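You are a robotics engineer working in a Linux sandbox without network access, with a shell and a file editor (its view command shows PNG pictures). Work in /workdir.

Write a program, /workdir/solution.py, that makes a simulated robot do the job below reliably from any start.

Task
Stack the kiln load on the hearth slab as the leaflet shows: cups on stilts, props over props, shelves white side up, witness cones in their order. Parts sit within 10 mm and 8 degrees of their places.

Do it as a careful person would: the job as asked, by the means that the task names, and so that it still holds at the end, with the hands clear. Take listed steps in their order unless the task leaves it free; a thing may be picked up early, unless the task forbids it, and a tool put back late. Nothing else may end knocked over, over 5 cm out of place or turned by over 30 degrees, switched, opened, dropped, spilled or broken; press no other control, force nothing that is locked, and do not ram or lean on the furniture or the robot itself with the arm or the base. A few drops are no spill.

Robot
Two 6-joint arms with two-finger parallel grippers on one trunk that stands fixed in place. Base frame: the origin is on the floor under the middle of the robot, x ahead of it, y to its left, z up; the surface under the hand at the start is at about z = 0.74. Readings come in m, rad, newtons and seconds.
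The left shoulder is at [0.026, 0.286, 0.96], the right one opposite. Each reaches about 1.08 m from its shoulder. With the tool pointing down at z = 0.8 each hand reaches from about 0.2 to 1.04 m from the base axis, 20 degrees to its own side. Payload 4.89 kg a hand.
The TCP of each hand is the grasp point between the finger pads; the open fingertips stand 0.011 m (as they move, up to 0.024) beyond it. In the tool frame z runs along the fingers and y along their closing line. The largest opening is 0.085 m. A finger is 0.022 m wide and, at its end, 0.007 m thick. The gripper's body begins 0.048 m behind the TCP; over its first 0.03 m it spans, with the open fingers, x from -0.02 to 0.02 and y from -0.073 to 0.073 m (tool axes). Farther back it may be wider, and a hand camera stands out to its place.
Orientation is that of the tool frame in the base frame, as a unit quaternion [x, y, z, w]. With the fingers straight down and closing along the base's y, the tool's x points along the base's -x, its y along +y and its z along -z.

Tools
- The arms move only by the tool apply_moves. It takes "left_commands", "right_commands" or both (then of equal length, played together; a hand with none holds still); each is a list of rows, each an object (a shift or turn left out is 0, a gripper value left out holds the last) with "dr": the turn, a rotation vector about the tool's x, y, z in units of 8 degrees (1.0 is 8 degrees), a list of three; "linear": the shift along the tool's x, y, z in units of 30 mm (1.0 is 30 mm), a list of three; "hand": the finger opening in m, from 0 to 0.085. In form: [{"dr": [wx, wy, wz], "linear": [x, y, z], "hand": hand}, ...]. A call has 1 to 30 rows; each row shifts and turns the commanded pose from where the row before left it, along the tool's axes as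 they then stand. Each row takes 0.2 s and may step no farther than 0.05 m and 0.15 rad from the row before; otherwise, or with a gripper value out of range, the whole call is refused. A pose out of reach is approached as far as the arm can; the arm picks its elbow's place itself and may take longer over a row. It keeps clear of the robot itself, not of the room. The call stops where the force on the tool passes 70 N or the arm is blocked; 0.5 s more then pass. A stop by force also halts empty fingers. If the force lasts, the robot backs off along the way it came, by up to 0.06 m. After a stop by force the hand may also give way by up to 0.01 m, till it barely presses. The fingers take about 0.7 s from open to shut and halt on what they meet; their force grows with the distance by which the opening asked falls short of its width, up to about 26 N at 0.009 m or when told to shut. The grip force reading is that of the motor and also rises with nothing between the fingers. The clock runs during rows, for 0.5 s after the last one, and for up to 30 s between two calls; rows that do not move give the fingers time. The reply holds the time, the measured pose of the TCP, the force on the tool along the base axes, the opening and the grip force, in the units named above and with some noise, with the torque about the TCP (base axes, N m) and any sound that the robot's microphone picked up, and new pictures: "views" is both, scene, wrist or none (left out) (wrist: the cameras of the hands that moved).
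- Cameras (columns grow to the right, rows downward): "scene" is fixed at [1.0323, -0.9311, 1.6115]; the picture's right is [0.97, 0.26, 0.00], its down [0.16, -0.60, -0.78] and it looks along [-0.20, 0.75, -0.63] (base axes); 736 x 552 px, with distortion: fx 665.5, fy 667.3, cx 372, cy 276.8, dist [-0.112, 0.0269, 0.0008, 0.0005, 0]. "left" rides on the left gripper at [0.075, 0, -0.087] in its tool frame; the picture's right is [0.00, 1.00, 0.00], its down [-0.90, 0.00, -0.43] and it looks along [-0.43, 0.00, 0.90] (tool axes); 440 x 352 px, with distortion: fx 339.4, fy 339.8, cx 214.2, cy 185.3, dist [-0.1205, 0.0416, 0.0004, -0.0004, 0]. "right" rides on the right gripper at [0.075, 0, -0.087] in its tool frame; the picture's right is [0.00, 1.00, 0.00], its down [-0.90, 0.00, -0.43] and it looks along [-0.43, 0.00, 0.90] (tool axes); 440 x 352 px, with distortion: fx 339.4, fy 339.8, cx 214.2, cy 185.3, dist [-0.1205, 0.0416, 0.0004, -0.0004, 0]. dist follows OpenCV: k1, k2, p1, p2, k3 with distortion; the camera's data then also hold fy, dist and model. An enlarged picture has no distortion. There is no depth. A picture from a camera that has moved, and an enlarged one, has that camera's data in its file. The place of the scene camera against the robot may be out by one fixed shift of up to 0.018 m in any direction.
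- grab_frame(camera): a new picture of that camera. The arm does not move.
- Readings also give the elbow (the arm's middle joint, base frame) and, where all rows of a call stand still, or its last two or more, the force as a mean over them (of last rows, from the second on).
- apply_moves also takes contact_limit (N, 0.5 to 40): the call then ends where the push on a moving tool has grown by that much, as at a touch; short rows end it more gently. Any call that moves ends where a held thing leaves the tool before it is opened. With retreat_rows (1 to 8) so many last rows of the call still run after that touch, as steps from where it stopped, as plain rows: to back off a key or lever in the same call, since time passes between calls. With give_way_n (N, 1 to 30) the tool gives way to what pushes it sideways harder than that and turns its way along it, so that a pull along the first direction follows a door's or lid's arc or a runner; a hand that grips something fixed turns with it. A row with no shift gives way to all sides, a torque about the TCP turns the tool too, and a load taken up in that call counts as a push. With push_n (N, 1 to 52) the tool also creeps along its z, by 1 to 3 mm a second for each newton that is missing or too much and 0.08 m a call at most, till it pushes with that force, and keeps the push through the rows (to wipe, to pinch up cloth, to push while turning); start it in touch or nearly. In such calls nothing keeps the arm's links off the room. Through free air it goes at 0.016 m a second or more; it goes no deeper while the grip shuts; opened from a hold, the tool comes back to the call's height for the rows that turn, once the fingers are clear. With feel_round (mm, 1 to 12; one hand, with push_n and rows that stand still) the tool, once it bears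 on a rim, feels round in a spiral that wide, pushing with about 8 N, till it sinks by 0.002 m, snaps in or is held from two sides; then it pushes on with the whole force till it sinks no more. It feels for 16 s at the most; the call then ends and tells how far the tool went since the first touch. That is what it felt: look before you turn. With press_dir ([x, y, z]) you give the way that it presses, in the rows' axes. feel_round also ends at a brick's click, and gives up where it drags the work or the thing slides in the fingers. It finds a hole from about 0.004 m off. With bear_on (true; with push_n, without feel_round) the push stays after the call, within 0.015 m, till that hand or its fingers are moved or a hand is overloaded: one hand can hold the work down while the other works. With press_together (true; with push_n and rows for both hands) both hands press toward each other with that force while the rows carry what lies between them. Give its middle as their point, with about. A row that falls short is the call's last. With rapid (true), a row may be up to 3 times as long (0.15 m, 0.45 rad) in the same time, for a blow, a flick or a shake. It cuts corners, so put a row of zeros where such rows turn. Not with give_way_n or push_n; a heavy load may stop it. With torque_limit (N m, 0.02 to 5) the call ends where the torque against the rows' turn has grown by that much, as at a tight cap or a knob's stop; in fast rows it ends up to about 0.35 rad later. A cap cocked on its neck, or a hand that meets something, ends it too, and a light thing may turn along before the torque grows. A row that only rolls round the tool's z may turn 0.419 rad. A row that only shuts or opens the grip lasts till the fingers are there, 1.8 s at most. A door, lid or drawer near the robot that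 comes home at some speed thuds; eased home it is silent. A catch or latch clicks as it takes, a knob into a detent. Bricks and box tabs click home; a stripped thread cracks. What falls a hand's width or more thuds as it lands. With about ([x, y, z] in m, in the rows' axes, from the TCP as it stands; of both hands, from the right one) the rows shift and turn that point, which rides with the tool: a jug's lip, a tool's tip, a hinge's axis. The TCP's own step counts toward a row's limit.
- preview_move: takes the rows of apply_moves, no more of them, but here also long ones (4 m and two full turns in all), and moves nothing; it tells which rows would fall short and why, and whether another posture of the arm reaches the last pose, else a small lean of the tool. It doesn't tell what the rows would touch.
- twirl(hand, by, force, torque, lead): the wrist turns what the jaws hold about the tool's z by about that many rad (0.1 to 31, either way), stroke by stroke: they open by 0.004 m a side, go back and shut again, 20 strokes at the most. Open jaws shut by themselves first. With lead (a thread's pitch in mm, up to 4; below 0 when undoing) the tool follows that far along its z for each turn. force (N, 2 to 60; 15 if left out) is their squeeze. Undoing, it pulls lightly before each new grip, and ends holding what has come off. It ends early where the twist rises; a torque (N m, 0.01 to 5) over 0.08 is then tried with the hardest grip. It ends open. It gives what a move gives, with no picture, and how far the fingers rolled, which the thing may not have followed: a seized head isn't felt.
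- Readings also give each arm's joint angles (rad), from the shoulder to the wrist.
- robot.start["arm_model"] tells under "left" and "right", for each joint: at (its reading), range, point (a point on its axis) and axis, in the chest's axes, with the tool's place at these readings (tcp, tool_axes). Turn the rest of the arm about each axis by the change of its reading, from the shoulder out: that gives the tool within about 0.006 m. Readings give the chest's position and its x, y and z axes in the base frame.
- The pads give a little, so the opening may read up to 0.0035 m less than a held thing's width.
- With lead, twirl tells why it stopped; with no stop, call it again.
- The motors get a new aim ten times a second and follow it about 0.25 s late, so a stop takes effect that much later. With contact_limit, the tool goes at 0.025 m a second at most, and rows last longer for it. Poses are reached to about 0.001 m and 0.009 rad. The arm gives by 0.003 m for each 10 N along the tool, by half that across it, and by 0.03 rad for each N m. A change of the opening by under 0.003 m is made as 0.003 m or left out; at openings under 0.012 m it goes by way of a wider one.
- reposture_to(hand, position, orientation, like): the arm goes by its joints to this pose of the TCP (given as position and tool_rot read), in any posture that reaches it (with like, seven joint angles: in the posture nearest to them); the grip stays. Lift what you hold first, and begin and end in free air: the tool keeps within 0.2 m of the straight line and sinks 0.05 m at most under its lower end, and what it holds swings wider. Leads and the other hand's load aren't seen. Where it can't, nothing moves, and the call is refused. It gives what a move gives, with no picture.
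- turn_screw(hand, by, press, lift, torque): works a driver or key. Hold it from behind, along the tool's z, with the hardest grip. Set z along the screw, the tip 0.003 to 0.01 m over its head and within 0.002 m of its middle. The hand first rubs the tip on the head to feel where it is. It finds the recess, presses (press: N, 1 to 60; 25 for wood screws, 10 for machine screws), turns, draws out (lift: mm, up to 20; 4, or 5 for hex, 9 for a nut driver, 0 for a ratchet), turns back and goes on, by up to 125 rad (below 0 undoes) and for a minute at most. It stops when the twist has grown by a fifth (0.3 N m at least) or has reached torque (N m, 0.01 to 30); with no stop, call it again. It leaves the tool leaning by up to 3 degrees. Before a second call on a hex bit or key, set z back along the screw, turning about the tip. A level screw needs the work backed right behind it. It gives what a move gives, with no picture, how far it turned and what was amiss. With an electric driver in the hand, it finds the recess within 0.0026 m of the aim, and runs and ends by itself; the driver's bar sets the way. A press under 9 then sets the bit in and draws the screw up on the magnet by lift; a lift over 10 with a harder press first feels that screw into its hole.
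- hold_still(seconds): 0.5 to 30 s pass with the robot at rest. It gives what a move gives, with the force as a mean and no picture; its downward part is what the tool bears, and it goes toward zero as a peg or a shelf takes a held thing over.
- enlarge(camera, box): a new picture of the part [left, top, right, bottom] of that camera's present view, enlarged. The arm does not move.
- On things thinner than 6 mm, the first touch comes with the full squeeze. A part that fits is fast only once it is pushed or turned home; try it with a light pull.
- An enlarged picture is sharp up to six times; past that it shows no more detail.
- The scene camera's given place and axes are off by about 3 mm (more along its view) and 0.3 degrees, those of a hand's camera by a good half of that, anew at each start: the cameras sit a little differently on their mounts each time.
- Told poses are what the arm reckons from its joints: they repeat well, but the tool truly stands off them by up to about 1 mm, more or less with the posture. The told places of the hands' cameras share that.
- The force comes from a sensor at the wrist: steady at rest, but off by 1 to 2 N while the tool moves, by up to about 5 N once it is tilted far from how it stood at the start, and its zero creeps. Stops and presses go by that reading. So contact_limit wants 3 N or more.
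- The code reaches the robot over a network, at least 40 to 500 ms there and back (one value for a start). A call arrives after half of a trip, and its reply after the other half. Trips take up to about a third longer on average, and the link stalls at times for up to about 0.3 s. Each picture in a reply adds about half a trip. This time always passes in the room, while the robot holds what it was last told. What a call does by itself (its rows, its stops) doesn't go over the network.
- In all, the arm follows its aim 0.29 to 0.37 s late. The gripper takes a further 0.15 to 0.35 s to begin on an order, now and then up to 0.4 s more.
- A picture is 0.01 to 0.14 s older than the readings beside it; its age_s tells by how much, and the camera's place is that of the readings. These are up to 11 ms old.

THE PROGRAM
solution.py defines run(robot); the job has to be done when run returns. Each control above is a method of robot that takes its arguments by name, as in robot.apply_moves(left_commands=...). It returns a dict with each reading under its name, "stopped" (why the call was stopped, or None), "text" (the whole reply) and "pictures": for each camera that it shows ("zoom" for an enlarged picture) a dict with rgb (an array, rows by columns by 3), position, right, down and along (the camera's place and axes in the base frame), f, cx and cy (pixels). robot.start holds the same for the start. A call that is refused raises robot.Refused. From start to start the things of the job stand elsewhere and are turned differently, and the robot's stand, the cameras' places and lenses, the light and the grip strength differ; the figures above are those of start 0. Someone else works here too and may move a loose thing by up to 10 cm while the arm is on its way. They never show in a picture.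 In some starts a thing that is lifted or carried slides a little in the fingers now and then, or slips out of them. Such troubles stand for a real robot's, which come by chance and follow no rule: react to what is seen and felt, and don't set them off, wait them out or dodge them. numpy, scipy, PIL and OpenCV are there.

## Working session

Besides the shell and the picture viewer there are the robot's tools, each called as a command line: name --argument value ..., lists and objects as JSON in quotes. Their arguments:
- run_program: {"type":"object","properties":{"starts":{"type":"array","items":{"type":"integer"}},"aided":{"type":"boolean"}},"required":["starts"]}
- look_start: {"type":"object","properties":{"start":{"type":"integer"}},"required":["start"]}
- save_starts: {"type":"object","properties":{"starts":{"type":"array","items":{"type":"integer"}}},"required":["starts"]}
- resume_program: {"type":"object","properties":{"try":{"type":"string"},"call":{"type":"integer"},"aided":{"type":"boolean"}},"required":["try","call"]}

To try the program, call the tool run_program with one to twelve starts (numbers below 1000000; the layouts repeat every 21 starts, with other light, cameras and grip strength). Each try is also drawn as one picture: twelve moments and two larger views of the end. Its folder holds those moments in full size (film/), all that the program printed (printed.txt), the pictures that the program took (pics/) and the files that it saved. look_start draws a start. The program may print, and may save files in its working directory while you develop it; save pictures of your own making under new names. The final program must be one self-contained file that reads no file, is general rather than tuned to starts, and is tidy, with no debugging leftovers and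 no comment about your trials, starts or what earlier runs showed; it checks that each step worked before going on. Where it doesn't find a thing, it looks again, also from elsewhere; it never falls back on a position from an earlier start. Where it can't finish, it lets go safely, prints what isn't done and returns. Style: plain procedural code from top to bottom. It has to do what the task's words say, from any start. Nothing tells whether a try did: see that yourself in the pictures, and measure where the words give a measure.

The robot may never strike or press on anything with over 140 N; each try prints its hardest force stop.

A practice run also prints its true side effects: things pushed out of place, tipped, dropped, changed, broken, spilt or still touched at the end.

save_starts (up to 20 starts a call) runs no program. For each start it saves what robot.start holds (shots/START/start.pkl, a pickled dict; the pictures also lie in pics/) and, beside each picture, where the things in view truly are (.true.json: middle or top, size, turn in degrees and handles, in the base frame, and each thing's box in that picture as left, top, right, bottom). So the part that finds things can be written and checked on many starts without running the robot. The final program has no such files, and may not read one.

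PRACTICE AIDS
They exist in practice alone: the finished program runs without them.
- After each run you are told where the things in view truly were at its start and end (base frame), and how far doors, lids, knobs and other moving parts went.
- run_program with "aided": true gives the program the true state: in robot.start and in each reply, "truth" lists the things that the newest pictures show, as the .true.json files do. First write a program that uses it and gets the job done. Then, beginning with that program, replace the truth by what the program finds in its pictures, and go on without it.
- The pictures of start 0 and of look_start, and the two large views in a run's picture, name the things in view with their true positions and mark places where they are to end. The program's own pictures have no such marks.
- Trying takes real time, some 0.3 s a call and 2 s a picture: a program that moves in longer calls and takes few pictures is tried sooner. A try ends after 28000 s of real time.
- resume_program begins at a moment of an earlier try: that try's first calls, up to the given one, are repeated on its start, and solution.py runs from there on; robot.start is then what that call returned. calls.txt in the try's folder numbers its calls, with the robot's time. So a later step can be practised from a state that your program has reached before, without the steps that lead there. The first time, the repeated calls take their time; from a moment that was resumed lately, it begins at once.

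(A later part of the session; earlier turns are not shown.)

run_program --starts '[21,22,23,24,25,26,27,28,29,30,31]'

```text
start 21: the program ran to its end; ended at 23 s after 9 calls; force stops 0; side effects: none; picture: runs/024_start21/film.png
truly, at the start (base frame, m): hearth slab middle [0.806, 0.039, 0.755], turned -46.0 degrees; tall kiln prop middle [0.677, 0.266, 0.772], turned 133.0 degrees; short kiln prop middle [0.731, 0.203, 0.765], turned 157.0 degrees; tall kiln prop middle [0.745, 0.379, 0.772], turned 122.0 degrees; short kiln prop middle [0.671, 0.178, 0.765], turned 41.0 degrees; tall kiln prop middle [0.566, 0.27, 0.772], turned 167.0 degrees; short kiln prop middle [0.673, -0.029, 0.765], turned 67.0 degrees; kiln stilt middle [0.627, 0.126, 0.746], turned -160.0 degrees; chalky espresso cup middle [0.648, 0.346, 0.761], turned 104.0 degrees; kiln stilt middle [0.539, 0.092, 0.746], turned 114.0 degrees; chalky espresso cup middle [0.744, -0.095, 0.761], turned -66.0 degrees; kiln shelf middle [0.994, -0.11, 0.826], turned 135.0 degrees; kiln shelf middle [1.028, -0.144, 0.826], turned 135.0 degrees; cone holder middle [0.572, -0.092, 0.746], turned 107.0 degrees; witness cone middle [0.936, -0.315, 0.76], turned 172.0 degrees; witness cone middle [0.832, -0.219, 0.76], turned -96.0 degrees
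truly, at the end (base frame, m): hearth slab middle [0.806, 0.039, 0.755], turned -46.0 degrees; tall kiln prop middle [0.677, 0.266, 0.772], turned 133.0 degrees; short kiln prop middle [0.731, 0.203, 0.765], turned 157.0 degrees; tall kiln prop middle [0.745, 0.379, 0.772], turned 122.0 degrees; short kiln prop middle [0.671, 0.178, 0.765], turned 41.0 degrees; tall kiln prop middle [0.566, 0.27, 0.772], turned 167.0 degrees; short kiln prop middle [0.673, -0.029, 0.765], turned 67.0 degrees; kiln stilt middle [0.627, 0.126, 0.746], turned -160.0 degrees; chalky espresso cup middle [0.648, 0.346, 0.761], turned 104.0 degrees; kiln stilt middle [0.539, 0.092, 0.746], turned 114.0 degrees; chalky espresso cup middle [0.744, -0.095, 0.761], turned -66.0 degrees; kiln shelf middle [0.994, -0.11, 0.826], turned 135.0 degrees; kiln shelf middle [1.028, -0.144, 0.826], turned 135.0 degrees; cone holder middle [0.572, -0.092, 0.746], turned 107.0 degrees; witness cone middle [0.936, -0.315, 0.76], turned 172.0 degrees; witness cone middle [0.832, -0.219, 0.76], turned -96.0 degrees
cpu 0.5

start 22: the program ran to its end; ended at 22 s after 9 calls; force stops 0; side effects: none; picture: runs/024_start22/film.png
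truly, at the start (base frame, m): hearth slab middle [0.808, 0.07, 0.755], turned -44.0 degrees; tall kiln prop middle [0.558, -0.005, 0.772], turned -55.0 degrees; short kiln prop middle [0.755, 0.333, 0.765], turned -37.0 degrees; tall kiln prop middle [0.705, 0.229, 0.772], turned -94.0 degrees; short kiln prop middle [0.674, 0.111, 0.765], turned 48.0 degrees; tall kiln prop middle [0.554, 0.085, 0.772], turned 84.0 degrees; short kiln prop middle [0.475, 0.166, 0.765], turned -167.0 degrees; kiln stilt middle [0.525, 0.203, 0.746], turned 1.0 degrees; chalky espresso cup middle [0.581, -0.083, 0.761], turned -105.0 degrees; kiln stilt middle [0.655, 0.17, 0.746], turned -57.0 degrees; chalky espresso cup middle [0.674, 0.322, 0.761], turned -97.0 degrees; kiln shelf middle [1.001, -0.109, 0.826], turned 135.0 degrees; kiln shelf middle [1.036, -0.141, 0.826], turned 135.0 degrees; cone holder middle [0.753, -0.08, 0.746], turned -81.0 degrees; witness cone middle [0.742, -0.249, 0.76], turned -102.0 degrees; witness cone middle [0.872, -0.107, 0.76], turned -25.0 degrees
truly, at the end (base frame, m): hearth slab middle [0.808, 0.07, 0.755], turned -44.0 degrees; tall kiln prop middle [0.558, -0.005, 0.772], turned -55.0 degrees; short kiln prop middle [0.755, 0.333, 0.765], turned -37.0 degrees; tall kiln prop middle [0.705, 0.229, 0.772], turned -94.0 degrees; short kiln prop middle [0.674, 0.111, 0.765], turned 48.0 degrees; tall kiln prop middle [0.554, 0.085, 0.772], turned 84.0 degrees; short kiln prop middle [0.475, 0.166, 0.765], turned -167.0 degrees; kiln stilt middle [0.525, 0.203, 0.746], turned 1.0 degrees; chalky espresso cup middle [0.581, -0.083, 0.761], turned -105.0 degrees; kiln stilt middle [0.655, 0.17, 0.746], turned -57.0 degrees; chalky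 espresso cup middle [0.674, 0.322, 0.761], turned -97.0 degrees; kiln shelf middle [1.001, -0.109, 0.826], turned 135.0 degrees; kiln shelf middle [1.036, -0.141, 0.826], turned 135.0 degrees; cone holder middle [0.753, -0.08, 0.746], turned -81.0 degrees; witness cone middle [0.742, -0.249, 0.76], turned -102.0 degrees; witness cone middle [0.872, -0.107, 0.76], turned -25.0 degrees
cpu 0.5

start 23: the program ran to its end; ended at 25 s after 9 calls; force stops 0; side effects: none; picture: runs/024_start23/film.png
truly, at the start (base frame, m): hearth slab middle [0.806, 0.029, 0.755], turned -45.0 degrees; tall kiln prop middle [0.622, 0.166, 0.772], turned 143.0 degrees; short kiln prop middle [0.526, 0.031, 0.765], turned 160.0 degrees; tall kiln prop middle [0.569, 0.066, 0.772], turned 151.0 degrees; short kiln prop middle [0.586, 0.006, 0.765], turned 112.0 degrees; tall kiln prop middle [0.745, 0.164, 0.772], turned -58.0 degrees; short kiln prop middle [0.771, 0.432, 0.765], turned -98.0 degrees; kiln stilt middle [0.707, -0.125, 0.746], turned -7.0 degrees; chalky espresso cup middle [0.661, 0.08, 0.761], turned -150.0 degrees; kiln stilt middle [0.616, 0.251, 0.746], turned 117.0 degrees; chalky espresso cup middle [0.552, 0.193, 0.761], turned 72.0 degrees; kiln shelf middle [1.043, -0.117, 0.826], turned 135.0 degrees; kiln shelf middle [1.08, -0.147, 0.826], turned 135.0 degrees; cone holder middle [0.644, -0.044, 0.746], turned -138.0 degrees; witness cone middle [0.882, -0.083, 0.76], turned -79.0 degrees; witness cone middle [0.963, -0.279, 0.76], turned 108.0 degrees
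truly, at the end (base frame, m): hearth slab middle [0.806, 0.029, 0.755], turned -45.0 degrees; tall kiln prop middle [0.622, 0.166, 0.772], turned 143.0 degrees; short kiln prop middle [0.526, 0.031, 0.765], turned 160.0 degrees; tall kiln prop middle [0.569, 0.066, 0.772], turned 151.0 degrees; short kiln prop middle [0.586, 0.006, 0.765], turned 112.0 degrees; tall kiln prop middle [0.745, 0.164, 0.772], turned -58.0 degrees; short kiln prop middle [0.771, 0.432, 0.765], turned -98.0 degrees; kiln stilt middle [0.707, -0.125, 0.746], turned -7.0 degrees; chalky espresso cup middle [0.661, 0.08, 0.761], turned -150.0 degrees; kiln stilt middle [0.616, 0.251, 0.746], turned 117.0 degrees; chalky espresso cup middle [0.552, 0.193, 0.761], turned 72.0 degrees; kiln shelf middle [1.043, -0.117, 0.826], turned 135.0 degrees; kiln shelf middle [1.08, -0.147, 0.826], turned 135.0 degrees; cone holder middle [0.644, -0.044, 0.746], turned -138.0 degrees; witness cone middle [0.882, -0.083, 0.76], turned -79.0 degrees; witness cone middle [0.963, -0.279, 0.76], turned 108.0 degrees
cpu 0.6

start 24: the program ran to its end; ended at 27 s after 9 calls; force stops 0; side effects: none; picture: runs/024_start24/film.png
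truly, at the start (base frame, m): hearth slab middle [0.778, 0.062, 0.755], turned -50.0 degrees; tall kiln prop middle [0.772, -0.18, 0.772], turned -128.0 degrees; short kiln prop middle [0.738, 0.236, 0.765], turned -29.0 degrees; tall kiln prop middle [0.531, 0.185, 0.772], turned 127.0 degrees; short kiln prop middle [0.552, -0.038, 0.765], turned -147.0 degrees; tall kiln prop middle [0.662, 0.297, 0.772], turned -83.0 degrees; short kiln prop middle [0.632, 0.197, 0.765], turned -107.0 degrees; kiln stilt middle [0.747, 0.337, 0.746], turned 34.0 degrees; chalky espresso cup middle [0.572, 0.046, 0.761], turned 17.0 degrees; kiln stilt middle [0.45, 0.062, 0.746], turned 84.0 degrees; chalky espresso cup middle [0.567, 0.245, 0.761], turned -97.0 degrees; kiln shelf middle [0.999, -0.139, 0.826], turned 0.0 degrees; kiln shelf middle [1.025, -0.18, 0.826], turned 0.0 degrees; cone holder middle [0.682, -0.103, 0.746], turned -120.0 degrees; witness cone middle [0.878, -0.068, 0.76], turned 161.0 degrees; witness cone middle [0.93, -0.039, 0.76], turned -172.0 degrees
truly, at the end (base frame, m): hearth slab middle [0.778, 0.062, 0.755], turned -50.0 degrees; tall kiln prop middle [0.772, -0.18, 0.772], turned -128.0 degrees; short kiln prop middle [0.738, 0.236, 0.765], turned -29.0 degrees; tall kiln prop middle [0.531, 0.185, 0.772], turned 127.0 degrees; short kiln prop middle [0.552, -0.038, 0.765], turned -147.0 degrees; tall kiln prop middle [0.662, 0.297, 0.772], turned -83.0 degrees; short kiln prop middle [0.632, 0.197, 0.765], turned -107.0 degrees; kiln stilt middle [0.747, 0.337, 0.746], turned 34.0 degrees; chalky espresso cup middle [0.572, 0.046, 0.761], turned 17.0 degrees; kiln stilt middle [0.45, 0.062, 0.746], turned 84.0 degrees; chalky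 espresso cup middle [0.567, 0.245, 0.761], turned -97.0 degrees; kiln shelf middle [0.999, -0.139, 0.826], turned 0.0 degrees; kiln shelf middle [1.025, -0.18, 0.826], turned 0.0 degrees; cone holder middle [0.682, -0.103, 0.746], turned -120.0 degrees; witness cone middle [0.878, -0.068, 0.76], turned 161.0 degrees; witness cone middle [0.93, -0.039, 0.76], turned -172.0 degrees
cpu 0.5

start 25: the program ran to its end; ended at 27 s after 9 calls; force stops 0; side effects: none; picture: runs/024_start25/film.png
truly, at the start (base frame, m): hearth slab middle [0.802, 0.042, 0.755], turned -127.0 degrees; tall kiln prop middle [0.784, 0.44, 0.772], turned -132.0 degrees; short kiln prop middle [0.685, 0.115, 0.765], turned -20.0 degrees; tall kiln prop middle [0.797, 0.35, 0.772], turned -100.0 degrees; short kiln prop middle [0.625, 0.054, 0.765], turned 131.0 degrees; tall kiln prop middle [0.742, 0.272, 0.772], turned 28.0 degrees; short kiln prop middle [0.554, 0.161, 0.765], turned -14.0 degrees; kiln stilt middle [0.69, 0.19, 0.746], turned 35.0 degrees; chalky espresso cup middle [0.508, 0.212, 0.761], turned 102.0 degrees; kiln stilt middle [0.472, 0.046, 0.746], turned 81.0 degrees; chalky espresso cup middle [0.572, -0.004, 0.761], turned -160.0 degrees; kiln shelf middle [1.03, -0.139, 0.826], turned 0.0 degrees; kiln shelf middle [1.044, -0.186, 0.826], turned 0.0 degrees; cone holder middle [0.594, -0.1, 0.746], turned 21.0 degrees; witness cone middle [0.759, -0.154, 0.76], turned 62.0 degrees; witness cone middle [0.87, -0.105, 0.76], turned -146.0 degrees
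truly, at the end (base frame, m): hearth slab middle [0.802, 0.042, 0.755], turned -127.0 degrees; tall kiln prop middle [0.784, 0.44, 0.772], turned -132.0 degrees; short kiln prop middle [0.685, 0.115, 0.765], turned -20.0 degrees; tall kiln prop middle [0.797, 0.35, 0.772], turned -100.0 degrees; short kiln prop middle [0.625, 0.054, 0.765], turned 131.0 degrees; tall kiln prop middle [0.742, 0.272, 0.772], turned 28.0 degrees; short kiln prop middle [0.554, 0.161, 0.765], turned -14.0 degrees; kiln stilt middle [0.69, 0.19, 0.746], turned 35.0 degrees; chalky espresso cup middle [0.508, 0.212, 0.761], turned 102.0 degrees; kiln stilt middle [0.472, 0.046, 0.746], turned 81.0 degrees; chalky espresso cup middle [0.572, -0.004, 0.761], turned -160.0 degrees; kiln shelf middle [1.03, -0.139, 0.826], turned 0.0 degrees; kiln shelf middle [1.044, -0.186, 0.826], turned 0.0 degrees; cone holder middle [0.594, -0.1, 0.746], turned 21.0 degrees; witness cone middle [0.759, -0.154, 0.76], turned 62.0 degrees; witness cone middle [0.87, -0.105, 0.76], turned -146.0 degrees
cpu 0.6

start 26: the program ran to its end; ended at 22 s after 9 calls; force stops 0; side effects: none; picture: runs/024_start26/film.png
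truly, at the start (base frame, m): hearth slab middle [0.816, 0.065, 0.755], turned -43.0 degrees; tall kiln prop middle [0.503, 0.031, 0.772], turned -40.0 degrees; short kiln prop middle [0.592, 0.139, 0.765], turned -169.0 degrees; tall kiln prop middle [0.666, 0.313, 0.772], turned -6.0 degrees; short kiln prop middle [0.615, -0.106, 0.765], turned 133.0 degrees; tall kiln prop middle [0.752, 0.417, 0.772], turned 179.0 degrees; short kiln prop middle [0.581, -0.036, 0.765], turned -143.0 degrees; kiln stilt middle [0.658, 0.03, 0.746], turned 87.0 degrees; chalky espresso cup middle [0.578, 0.317, 0.761], turned 36.0 degrees; kiln stilt middle [0.679, 0.174, 0.746], turned 111.0 degrees; chalky espresso cup middle [0.553, 0.207, 0.761], turned -58.0 degrees; kiln shelf middle [0.992, -0.116, 0.826], turned 135.0 degrees; kiln shelf middle [1.027, -0.149, 0.826], turned 135.0 degrees; cone holder middle [0.725, -0.094, 0.746], turned -74.0 degrees; witness cone middle [0.821, -0.219, 0.76], turned -172.0 degrees; witness cone middle [1.033, -0.264, 0.76], turned -162.0 degrees
truly, at the end (base frame, m): hearth slab middle [0.816, 0.065, 0.755], turned -43.0 degrees; tall kiln prop middle [0.503, 0.031, 0.772], turned -40.0 degrees; short kiln prop middle [0.592, 0.139, 0.765], turned -169.0 degrees; tall kiln prop middle [0.666, 0.313, 0.772], turned -6.0 degrees; short kiln prop middle [0.615, -0.106, 0.765], turned 133.0 degrees; tall kiln prop middle [0.752, 0.417, 0.772], turned 179.0 degrees; short kiln prop middle [0.581, -0.036, 0.765], turned -143.0 degrees; kiln stilt middle [0.658, 0.03, 0.746], turned 87.0 degrees; chalky espresso cup middle [0.578, 0.317, 0.761], turned 36.0 degrees; kiln stilt middle [0.679, 0.174, 0.746], turned 111.0 degrees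; chalky espresso cup middle [0.553, 0.207, 0.761], turned -58.0 degrees; kiln shelf middle [0.992, -0.116, 0.826], turned 135.0 degrees; kiln shelf middle [1.027, -0.149, 0.826], turned 135.0 degrees; cone holder middle [0.725, -0.094, 0.746], turned -74.0 degrees; witness cone middle [0.821, -0.219, 0.76], turned -172.0 degrees; witness cone middle [1.033, -0.264, 0.76], turned -162.0 degrees
cpu 0.5

start 27: the program ran to its end; ended at 23 s after 9 calls; force stops 0; side effects: none; picture: runs/024_start27/film.png
truly, at the start (base frame, m): hearth slab middle [0.78, 0.004, 0.755], turned -43.0 degrees; tall kiln prop middle [0.626, 0.163, 0.772], turned -13.0 degrees; short kiln prop middle [0.651, 0.114, 0.765], turned 136.0 degrees; tall kiln prop middle [0.686, 0.347, 0.772], turned -56.0 degrees; short kiln prop middle [0.516, -0.085, 0.765], turned 43.0 degrees; tall kiln prop middle [0.741, 0.142, 0.772], turned 57.0 degrees; short kiln prop middle [0.675, 0.219, 0.765], turned -75.0 degrees; kiln stilt middle [0.532, -0.004, 0.746], turned 175.0 degrees; chalky espresso cup middle [0.566, 0.108, 0.761], turned 38.0 degrees; kiln stilt middle [0.569, 0.253, 0.746], turned -167.0 degrees; chalky espresso cup middle [0.52, 0.178, 0.761], turned -71.0 degrees; kiln shelf middle [1.018, -0.108, 0.826], turned 135.0 degrees; kiln shelf middle [1.047, -0.146, 0.826], turned 135.0 degrees; cone holder middle [0.771, -0.209, 0.746], turned -112.0 degrees; witness cone middle [0.891, -0.12, 0.76], turned -68.0 degrees; witness cone middle [1.079, -0.209, 0.76], turned 57.0 degrees
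truly, at the end (base frame, m): hearth slab middle [0.78, 0.004, 0.755], turned -43.0 degrees; tall kiln prop middle [0.626, 0.163, 0.772], turned -13.0 degrees; short kiln prop middle [0.651, 0.114, 0.765], turned 136.0 degrees; tall kiln prop middle [0.686, 0.347, 0.772], turned -56.0 degrees; short kiln prop middle [0.516, -0.085, 0.765], turned 43.0 degrees; tall kiln prop middle [0.741, 0.142, 0.772], turned 57.0 degrees; short kiln prop middle [0.675, 0.219, 0.765], turned -75.0 degrees; kiln stilt middle [0.532, -0.004, 0.746], turned 175.0 degrees; chalky espresso cup middle [0.566, 0.108, 0.761], turned 38.0 degrees; kiln stilt middle [0.569, 0.253, 0.746], turned -167.0 degrees; chalky espresso cup middle [0.52, 0.178, 0.761], turned -71.0 degrees; kiln shelf middle [1.018, -0.108, 0.826], turned 135.0 degrees; kiln shelf middle [1.047, -0.146, 0.826], turned 135.0 degrees; cone holder middle [0.771, -0.209, 0.746], turned -112.0 degrees; witness cone middle [0.891, -0.12, 0.76], turned -68.0 degrees; witness cone middle [1.079, -0.209, 0.76], turned 57.0 degrees
cpu 0.5

start 28: the program ran to its end; ended at 27 s after 9 calls; force stops 0; side effects: none; picture: runs/024_start28/film.png
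truly, at the start (base frame, m): hearth slab middle [0.806, 0.028, 0.755], turned -45.0 degrees; tall kiln prop middle [0.695, 0.103, 0.772], turned -145.0 degrees; short kiln prop middle [0.723, -0.079, 0.765], turned -160.0 degrees; tall kiln prop middle [0.52, 0.138, 0.772], turned 48.0 degrees; short kiln prop middle [0.624, 0.024, 0.765], turned -161.0 degrees; tall kiln prop middle [0.636, 0.257, 0.772], turned 30.0 degrees; short kiln prop middle [0.767, 0.186, 0.765], turned -90.0 degrees; kiln stilt middle [0.591, 0.087, 0.746], turned 65.0 degrees; chalky espresso cup middle [0.59, 0.188, 0.761], turned 118.0 degrees; kiln stilt middle [0.712, 0.384, 0.746], turned 121.0 degrees; chalky espresso cup middle [0.636, -0.076, 0.761], turned -38.0 degrees; kiln shelf middle [1.002, -0.125, 0.826], turned 135.0 degrees; kiln shelf middle [1.033, -0.161, 0.826], turned 135.0 degrees; cone holder middle [0.672, -0.152, 0.746], turned -136.0 degrees; witness cone middle [0.949, -0.248, 0.76], turned 109.0 degrees; witness cone middle [0.728, 0.161, 0.76], turned 89.0 degrees
truly, at the end (base frame, m): hearth slab middle [0.806, 0.028, 0.755], turned -45.0 degrees; tall kiln prop middle [0.695, 0.103, 0.772], turned -145.0 degrees; short kiln prop middle [0.723, -0.079, 0.765], turned -160.0 degrees; tall kiln prop middle [0.52, 0.138, 0.772], turned 48.0 degrees; short kiln prop middle [0.624, 0.024, 0.765], turned -161.0 degrees; tall kiln prop middle [0.636, 0.257, 0.772], turned 30.0 degrees; short kiln prop middle [0.767, 0.186, 0.765], turned -90.0 degrees; kiln stilt middle [0.591, 0.087, 0.746], turned 65.0 degrees; chalky espresso cup middle [0.59, 0.188, 0.761], turned 118.0 degrees; kiln stilt middle [0.712, 0.384, 0.746], turned 121.0 degrees; chalky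 espresso cup middle [0.636, -0.076, 0.761], turned -38.0 degrees; kiln shelf middle [1.002, -0.125, 0.826], turned 135.0 degrees; kiln shelf middle [1.033, -0.161, 0.826], turned 135.0 degrees; cone holder middle [0.672, -0.152, 0.746], turned -136.0 degrees; witness cone middle [0.949, -0.248, 0.76], turned 109.0 degrees; witness cone middle [0.728, 0.161, 0.76], turned 89.0 degrees
cpu 0.5

start 29: the program ran to its end; ended at 25 s after 9 calls; force stops 0; side effects: none; picture: runs/024_start29/film.png
truly, at the start (base frame, m): hearth slab middle [0.815, 0.066, 0.755], turned -43.0 degrees; tall kiln prop middle [0.695, -0.018, 0.772], turned -31.0 degrees; short kiln prop middle [0.685, 0.213, 0.765], turned 16.0 degrees; tall kiln prop middle [0.641, 0.184, 0.772], turned -143.0 degrees; short kiln prop middle [0.609, 0.266, 0.765], turned 43.0 degrees; tall kiln prop middle [0.575, 0.137, 0.772], turned 61.0 degrees; short kiln prop middle [0.709, 0.29, 0.765], turned 82.0 degrees; kiln stilt middle [0.484, 0.009, 0.746], turned -141.0 degrees; chalky espresso cup middle [0.631, 0.078, 0.761], turned 132.0 degrees; kiln stilt middle [0.749, 0.372, 0.746], turned -68.0 degrees; chalky espresso cup middle [0.559, 0.044, 0.761], turned 23.0 degrees; kiln shelf middle [1.024, -0.114, 0.826], turned 135.0 degrees; kiln shelf middle [1.058, -0.148, 0.826], turned 135.0 degrees; cone holder middle [0.589, -0.062, 0.746], turned -128.0 degrees; witness cone middle [0.902, -0.045, 0.76], turned -109.0 degrees; witness cone middle [0.777, -0.177, 0.76], turned -137.0 degrees
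truly, at the end (base frame, m): hearth slab middle [0.815, 0.066, 0.755], turned -43.0 degrees; tall kiln prop middle [0.695, -0.018, 0.772], turned -31.0 degrees; short kiln prop middle [0.685, 0.213, 0.765], turned 16.0 degrees; tall kiln prop middle [0.641, 0.184, 0.772], turned -143.0 degrees; short kiln prop middle [0.609, 0.266, 0.765], turned 43.0 degrees; tall kiln prop middle [0.575, 0.137, 0.772], turned 61.0 degrees; short kiln prop middle [0.709, 0.29, 0.765], turned 82.0 degrees; kiln stilt middle [0.484, 0.009, 0.746], turned -141.0 degrees; chalky espresso cup middle [0.631, 0.078, 0.761], turned 132.0 degrees; kiln stilt middle [0.749, 0.372, 0.746], turned -68.0 degrees; chalky espresso cup middle [0.559, 0.044, 0.761], turned 23.0 degrees; kiln shelf middle [1.024, -0.114, 0.826], turned 135.0 degrees; kiln shelf middle [1.058, -0.148, 0.826], turned 135.0 degrees; cone holder middle [0.589, -0.062, 0.746], turned -128.0 degrees; witness cone middle [0.902, -0.045, 0.76], turned -109.0 degrees; witness cone middle [0.777, -0.177, 0.76], turned -137.0 degrees
cpu 0.6

start 30: the program ran to its end; ended at 23 s after 9 calls; force stops 0; side effects: none; picture: runs/024_start30/film.png
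truly, at the start (base frame, m): hearth slab middle [0.775, 0.064, 0.755], turned -43.0 degrees; tall kiln prop middle [0.62, 0.163, 0.772], turned -143.0 degrees; short kiln prop middle [0.588, 0.292, 0.765], turned -40.0 degrees; tall kiln prop middle [0.719, 0.344, 0.772], turned -106.0 degrees; short kiln prop middle [0.419, 0.052, 0.765], turned 72.0 degrees; tall kiln prop middle [0.688, 0.19, 0.772], turned -83.0 degrees; short kiln prop middle [0.666, 0.372, 0.765], turned -44.0 degrees; kiln stilt middle [0.521, 0.106, 0.746], turned -119.0 degrees; chalky espresso cup middle [0.636, -0.011, 0.761], turned 37.0 degrees; kiln stilt middle [0.711, -0.083, 0.746], turned -86.0 degrees; chalky espresso cup middle [0.473, 0.188, 0.761], turned -147.0 degrees; kiln shelf middle [1.014, -0.116, 0.826], turned 0.0 degrees; kiln shelf middle [1.049, -0.15, 0.826], turned 0.0 degrees; cone holder middle [0.638, -0.126, 0.746], turned -92.0 degrees; witness cone middle [0.898, -0.14, 0.76], turned -95.0 degrees; witness cone middle [0.886, -0.045, 0.76], turned 80.0 degrees
truly, at the end (base frame, m): hearth slab middle [0.775, 0.064, 0.755], turned -43.0 degrees; tall kiln prop middle [0.62, 0.163, 0.772], turned -143.0 degrees; short kiln prop middle [0.588, 0.292, 0.765], turned -40.0 degrees; tall kiln prop middle [0.719, 0.344, 0.772], turned -106.0 degrees; short kiln prop middle [0.419, 0.052, 0.765], turned 72.0 degrees; tall kiln prop middle [0.688, 0.19, 0.772], turned -83.0 degrees; short kiln prop middle [0.666, 0.372, 0.765], turned -44.0 degrees; kiln stilt middle [0.521, 0.106, 0.746], turned -119.0 degrees; chalky espresso cup middle [0.636, -0.011, 0.761], turned 37.0 degrees; kiln stilt middle [0.711, -0.083, 0.746], turned -86.0 degrees; chalky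 espresso cup middle [0.473, 0.188, 0.761], turned -147.0 degrees; kiln shelf middle [1.014, -0.116, 0.826], turned 0.0 degrees; kiln shelf middle [1.049, -0.15, 0.826], turned 0.0 degrees; cone holder middle [0.638, -0.126, 0.746], turned -92.0 degrees; witness cone middle [0.898, -0.14, 0.76], turned -95.0 degrees; witness cone middle [0.886, -0.045, 0.76], turned 80.0 degrees
cpu 0.5

start 31: the program ran to its end; ended at 24 s after 9 calls; force stops 0; side effects: none; picture: runs/024_start31/film.png
truly, at the start (base frame, m): hearth slab middle [0.796, 0.033, 0.755], turned -50.0 degrees; tall kiln prop middle [0.628, 0.132, 0.772], turned -115.0 degrees; short kiln prop middle [0.692, 0.163, 0.765], turned 148.0 degrees; tall kiln prop middle [0.683, 0.221, 0.772], turned 37.0 degrees; short kiln prop middle [0.475, 0.08, 0.765], turned -61.0 degrees; tall kiln prop middle [0.723, 0.316, 0.772], turned 152.0 degrees; short kiln prop middle [0.558, 0.129, 0.765], turned 19.0 degrees; kiln stilt middle [0.65, -0.02, 0.746], turned 18.0 degrees; chalky espresso cup middle [0.538, -0.022, 0.761], turned 79.0 degrees; kiln stilt middle [0.604, 0.218, 0.746], turned 169.0 degrees; chalky espresso cup middle [0.633, 0.35, 0.761], turned 163.0 degrees; kiln shelf middle [0.942, -0.061, 0.826], turned 135.0 degrees; kiln shelf middle [0.97, -0.099, 0.826], turned 135.0 degrees; cone holder middle [0.735, -0.245, 0.746], turned 88.0 degrees; witness cone middle [0.623, -0.117, 0.76], turned -129.0 degrees; witness cone middle [0.649, -0.141, 0.76], turned 179.0 degrees
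truly, at the end (base frame, m): hearth slab middle [0.796, 0.033, 0.755], turned -50.0 degrees; tall kiln prop middle [0.628, 0.132, 0.772], turned -115.0 degrees; short kiln prop middle [0.692, 0.163, 0.765], turned 148.0 degrees; tall kiln prop middle [0.683, 0.221, 0.772], turned 37.0 degrees; short kiln prop middle [0.475, 0.08, 0.765], turned -61.0 degrees; tall kiln prop middle [0.723, 0.316, 0.772], turned 152.0 degrees; short kiln prop middle [0.558, 0.129, 0.765], turned 19.0 degrees; kiln stilt middle [0.65, -0.02, 0.746], turned 18.0 degrees; chalky espresso cup middle [0.538, -0.022, 0.761], turned 79.0 degrees; kiln stilt middle [0.604, 0.218, 0.746], turned 169.0 degrees; chalky espresso cup middle [0.633, 0.35, 0.761], turned 163.0 degrees; kiln shelf middle [0.942, -0.061, 0.826], turned 135.0 degrees; kiln shelf middle [0.97, -0.099, 0.826], turned 135.0 degrees; cone holder middle [0.735, -0.245, 0.746], turned 88.0 degrees; witness cone middle [0.623, -0.117, 0.76], turned -129.0 degrees; witness cone middle [0.649, -0.141, 0.76], turned 179.0 degrees
cpu 0.5
```

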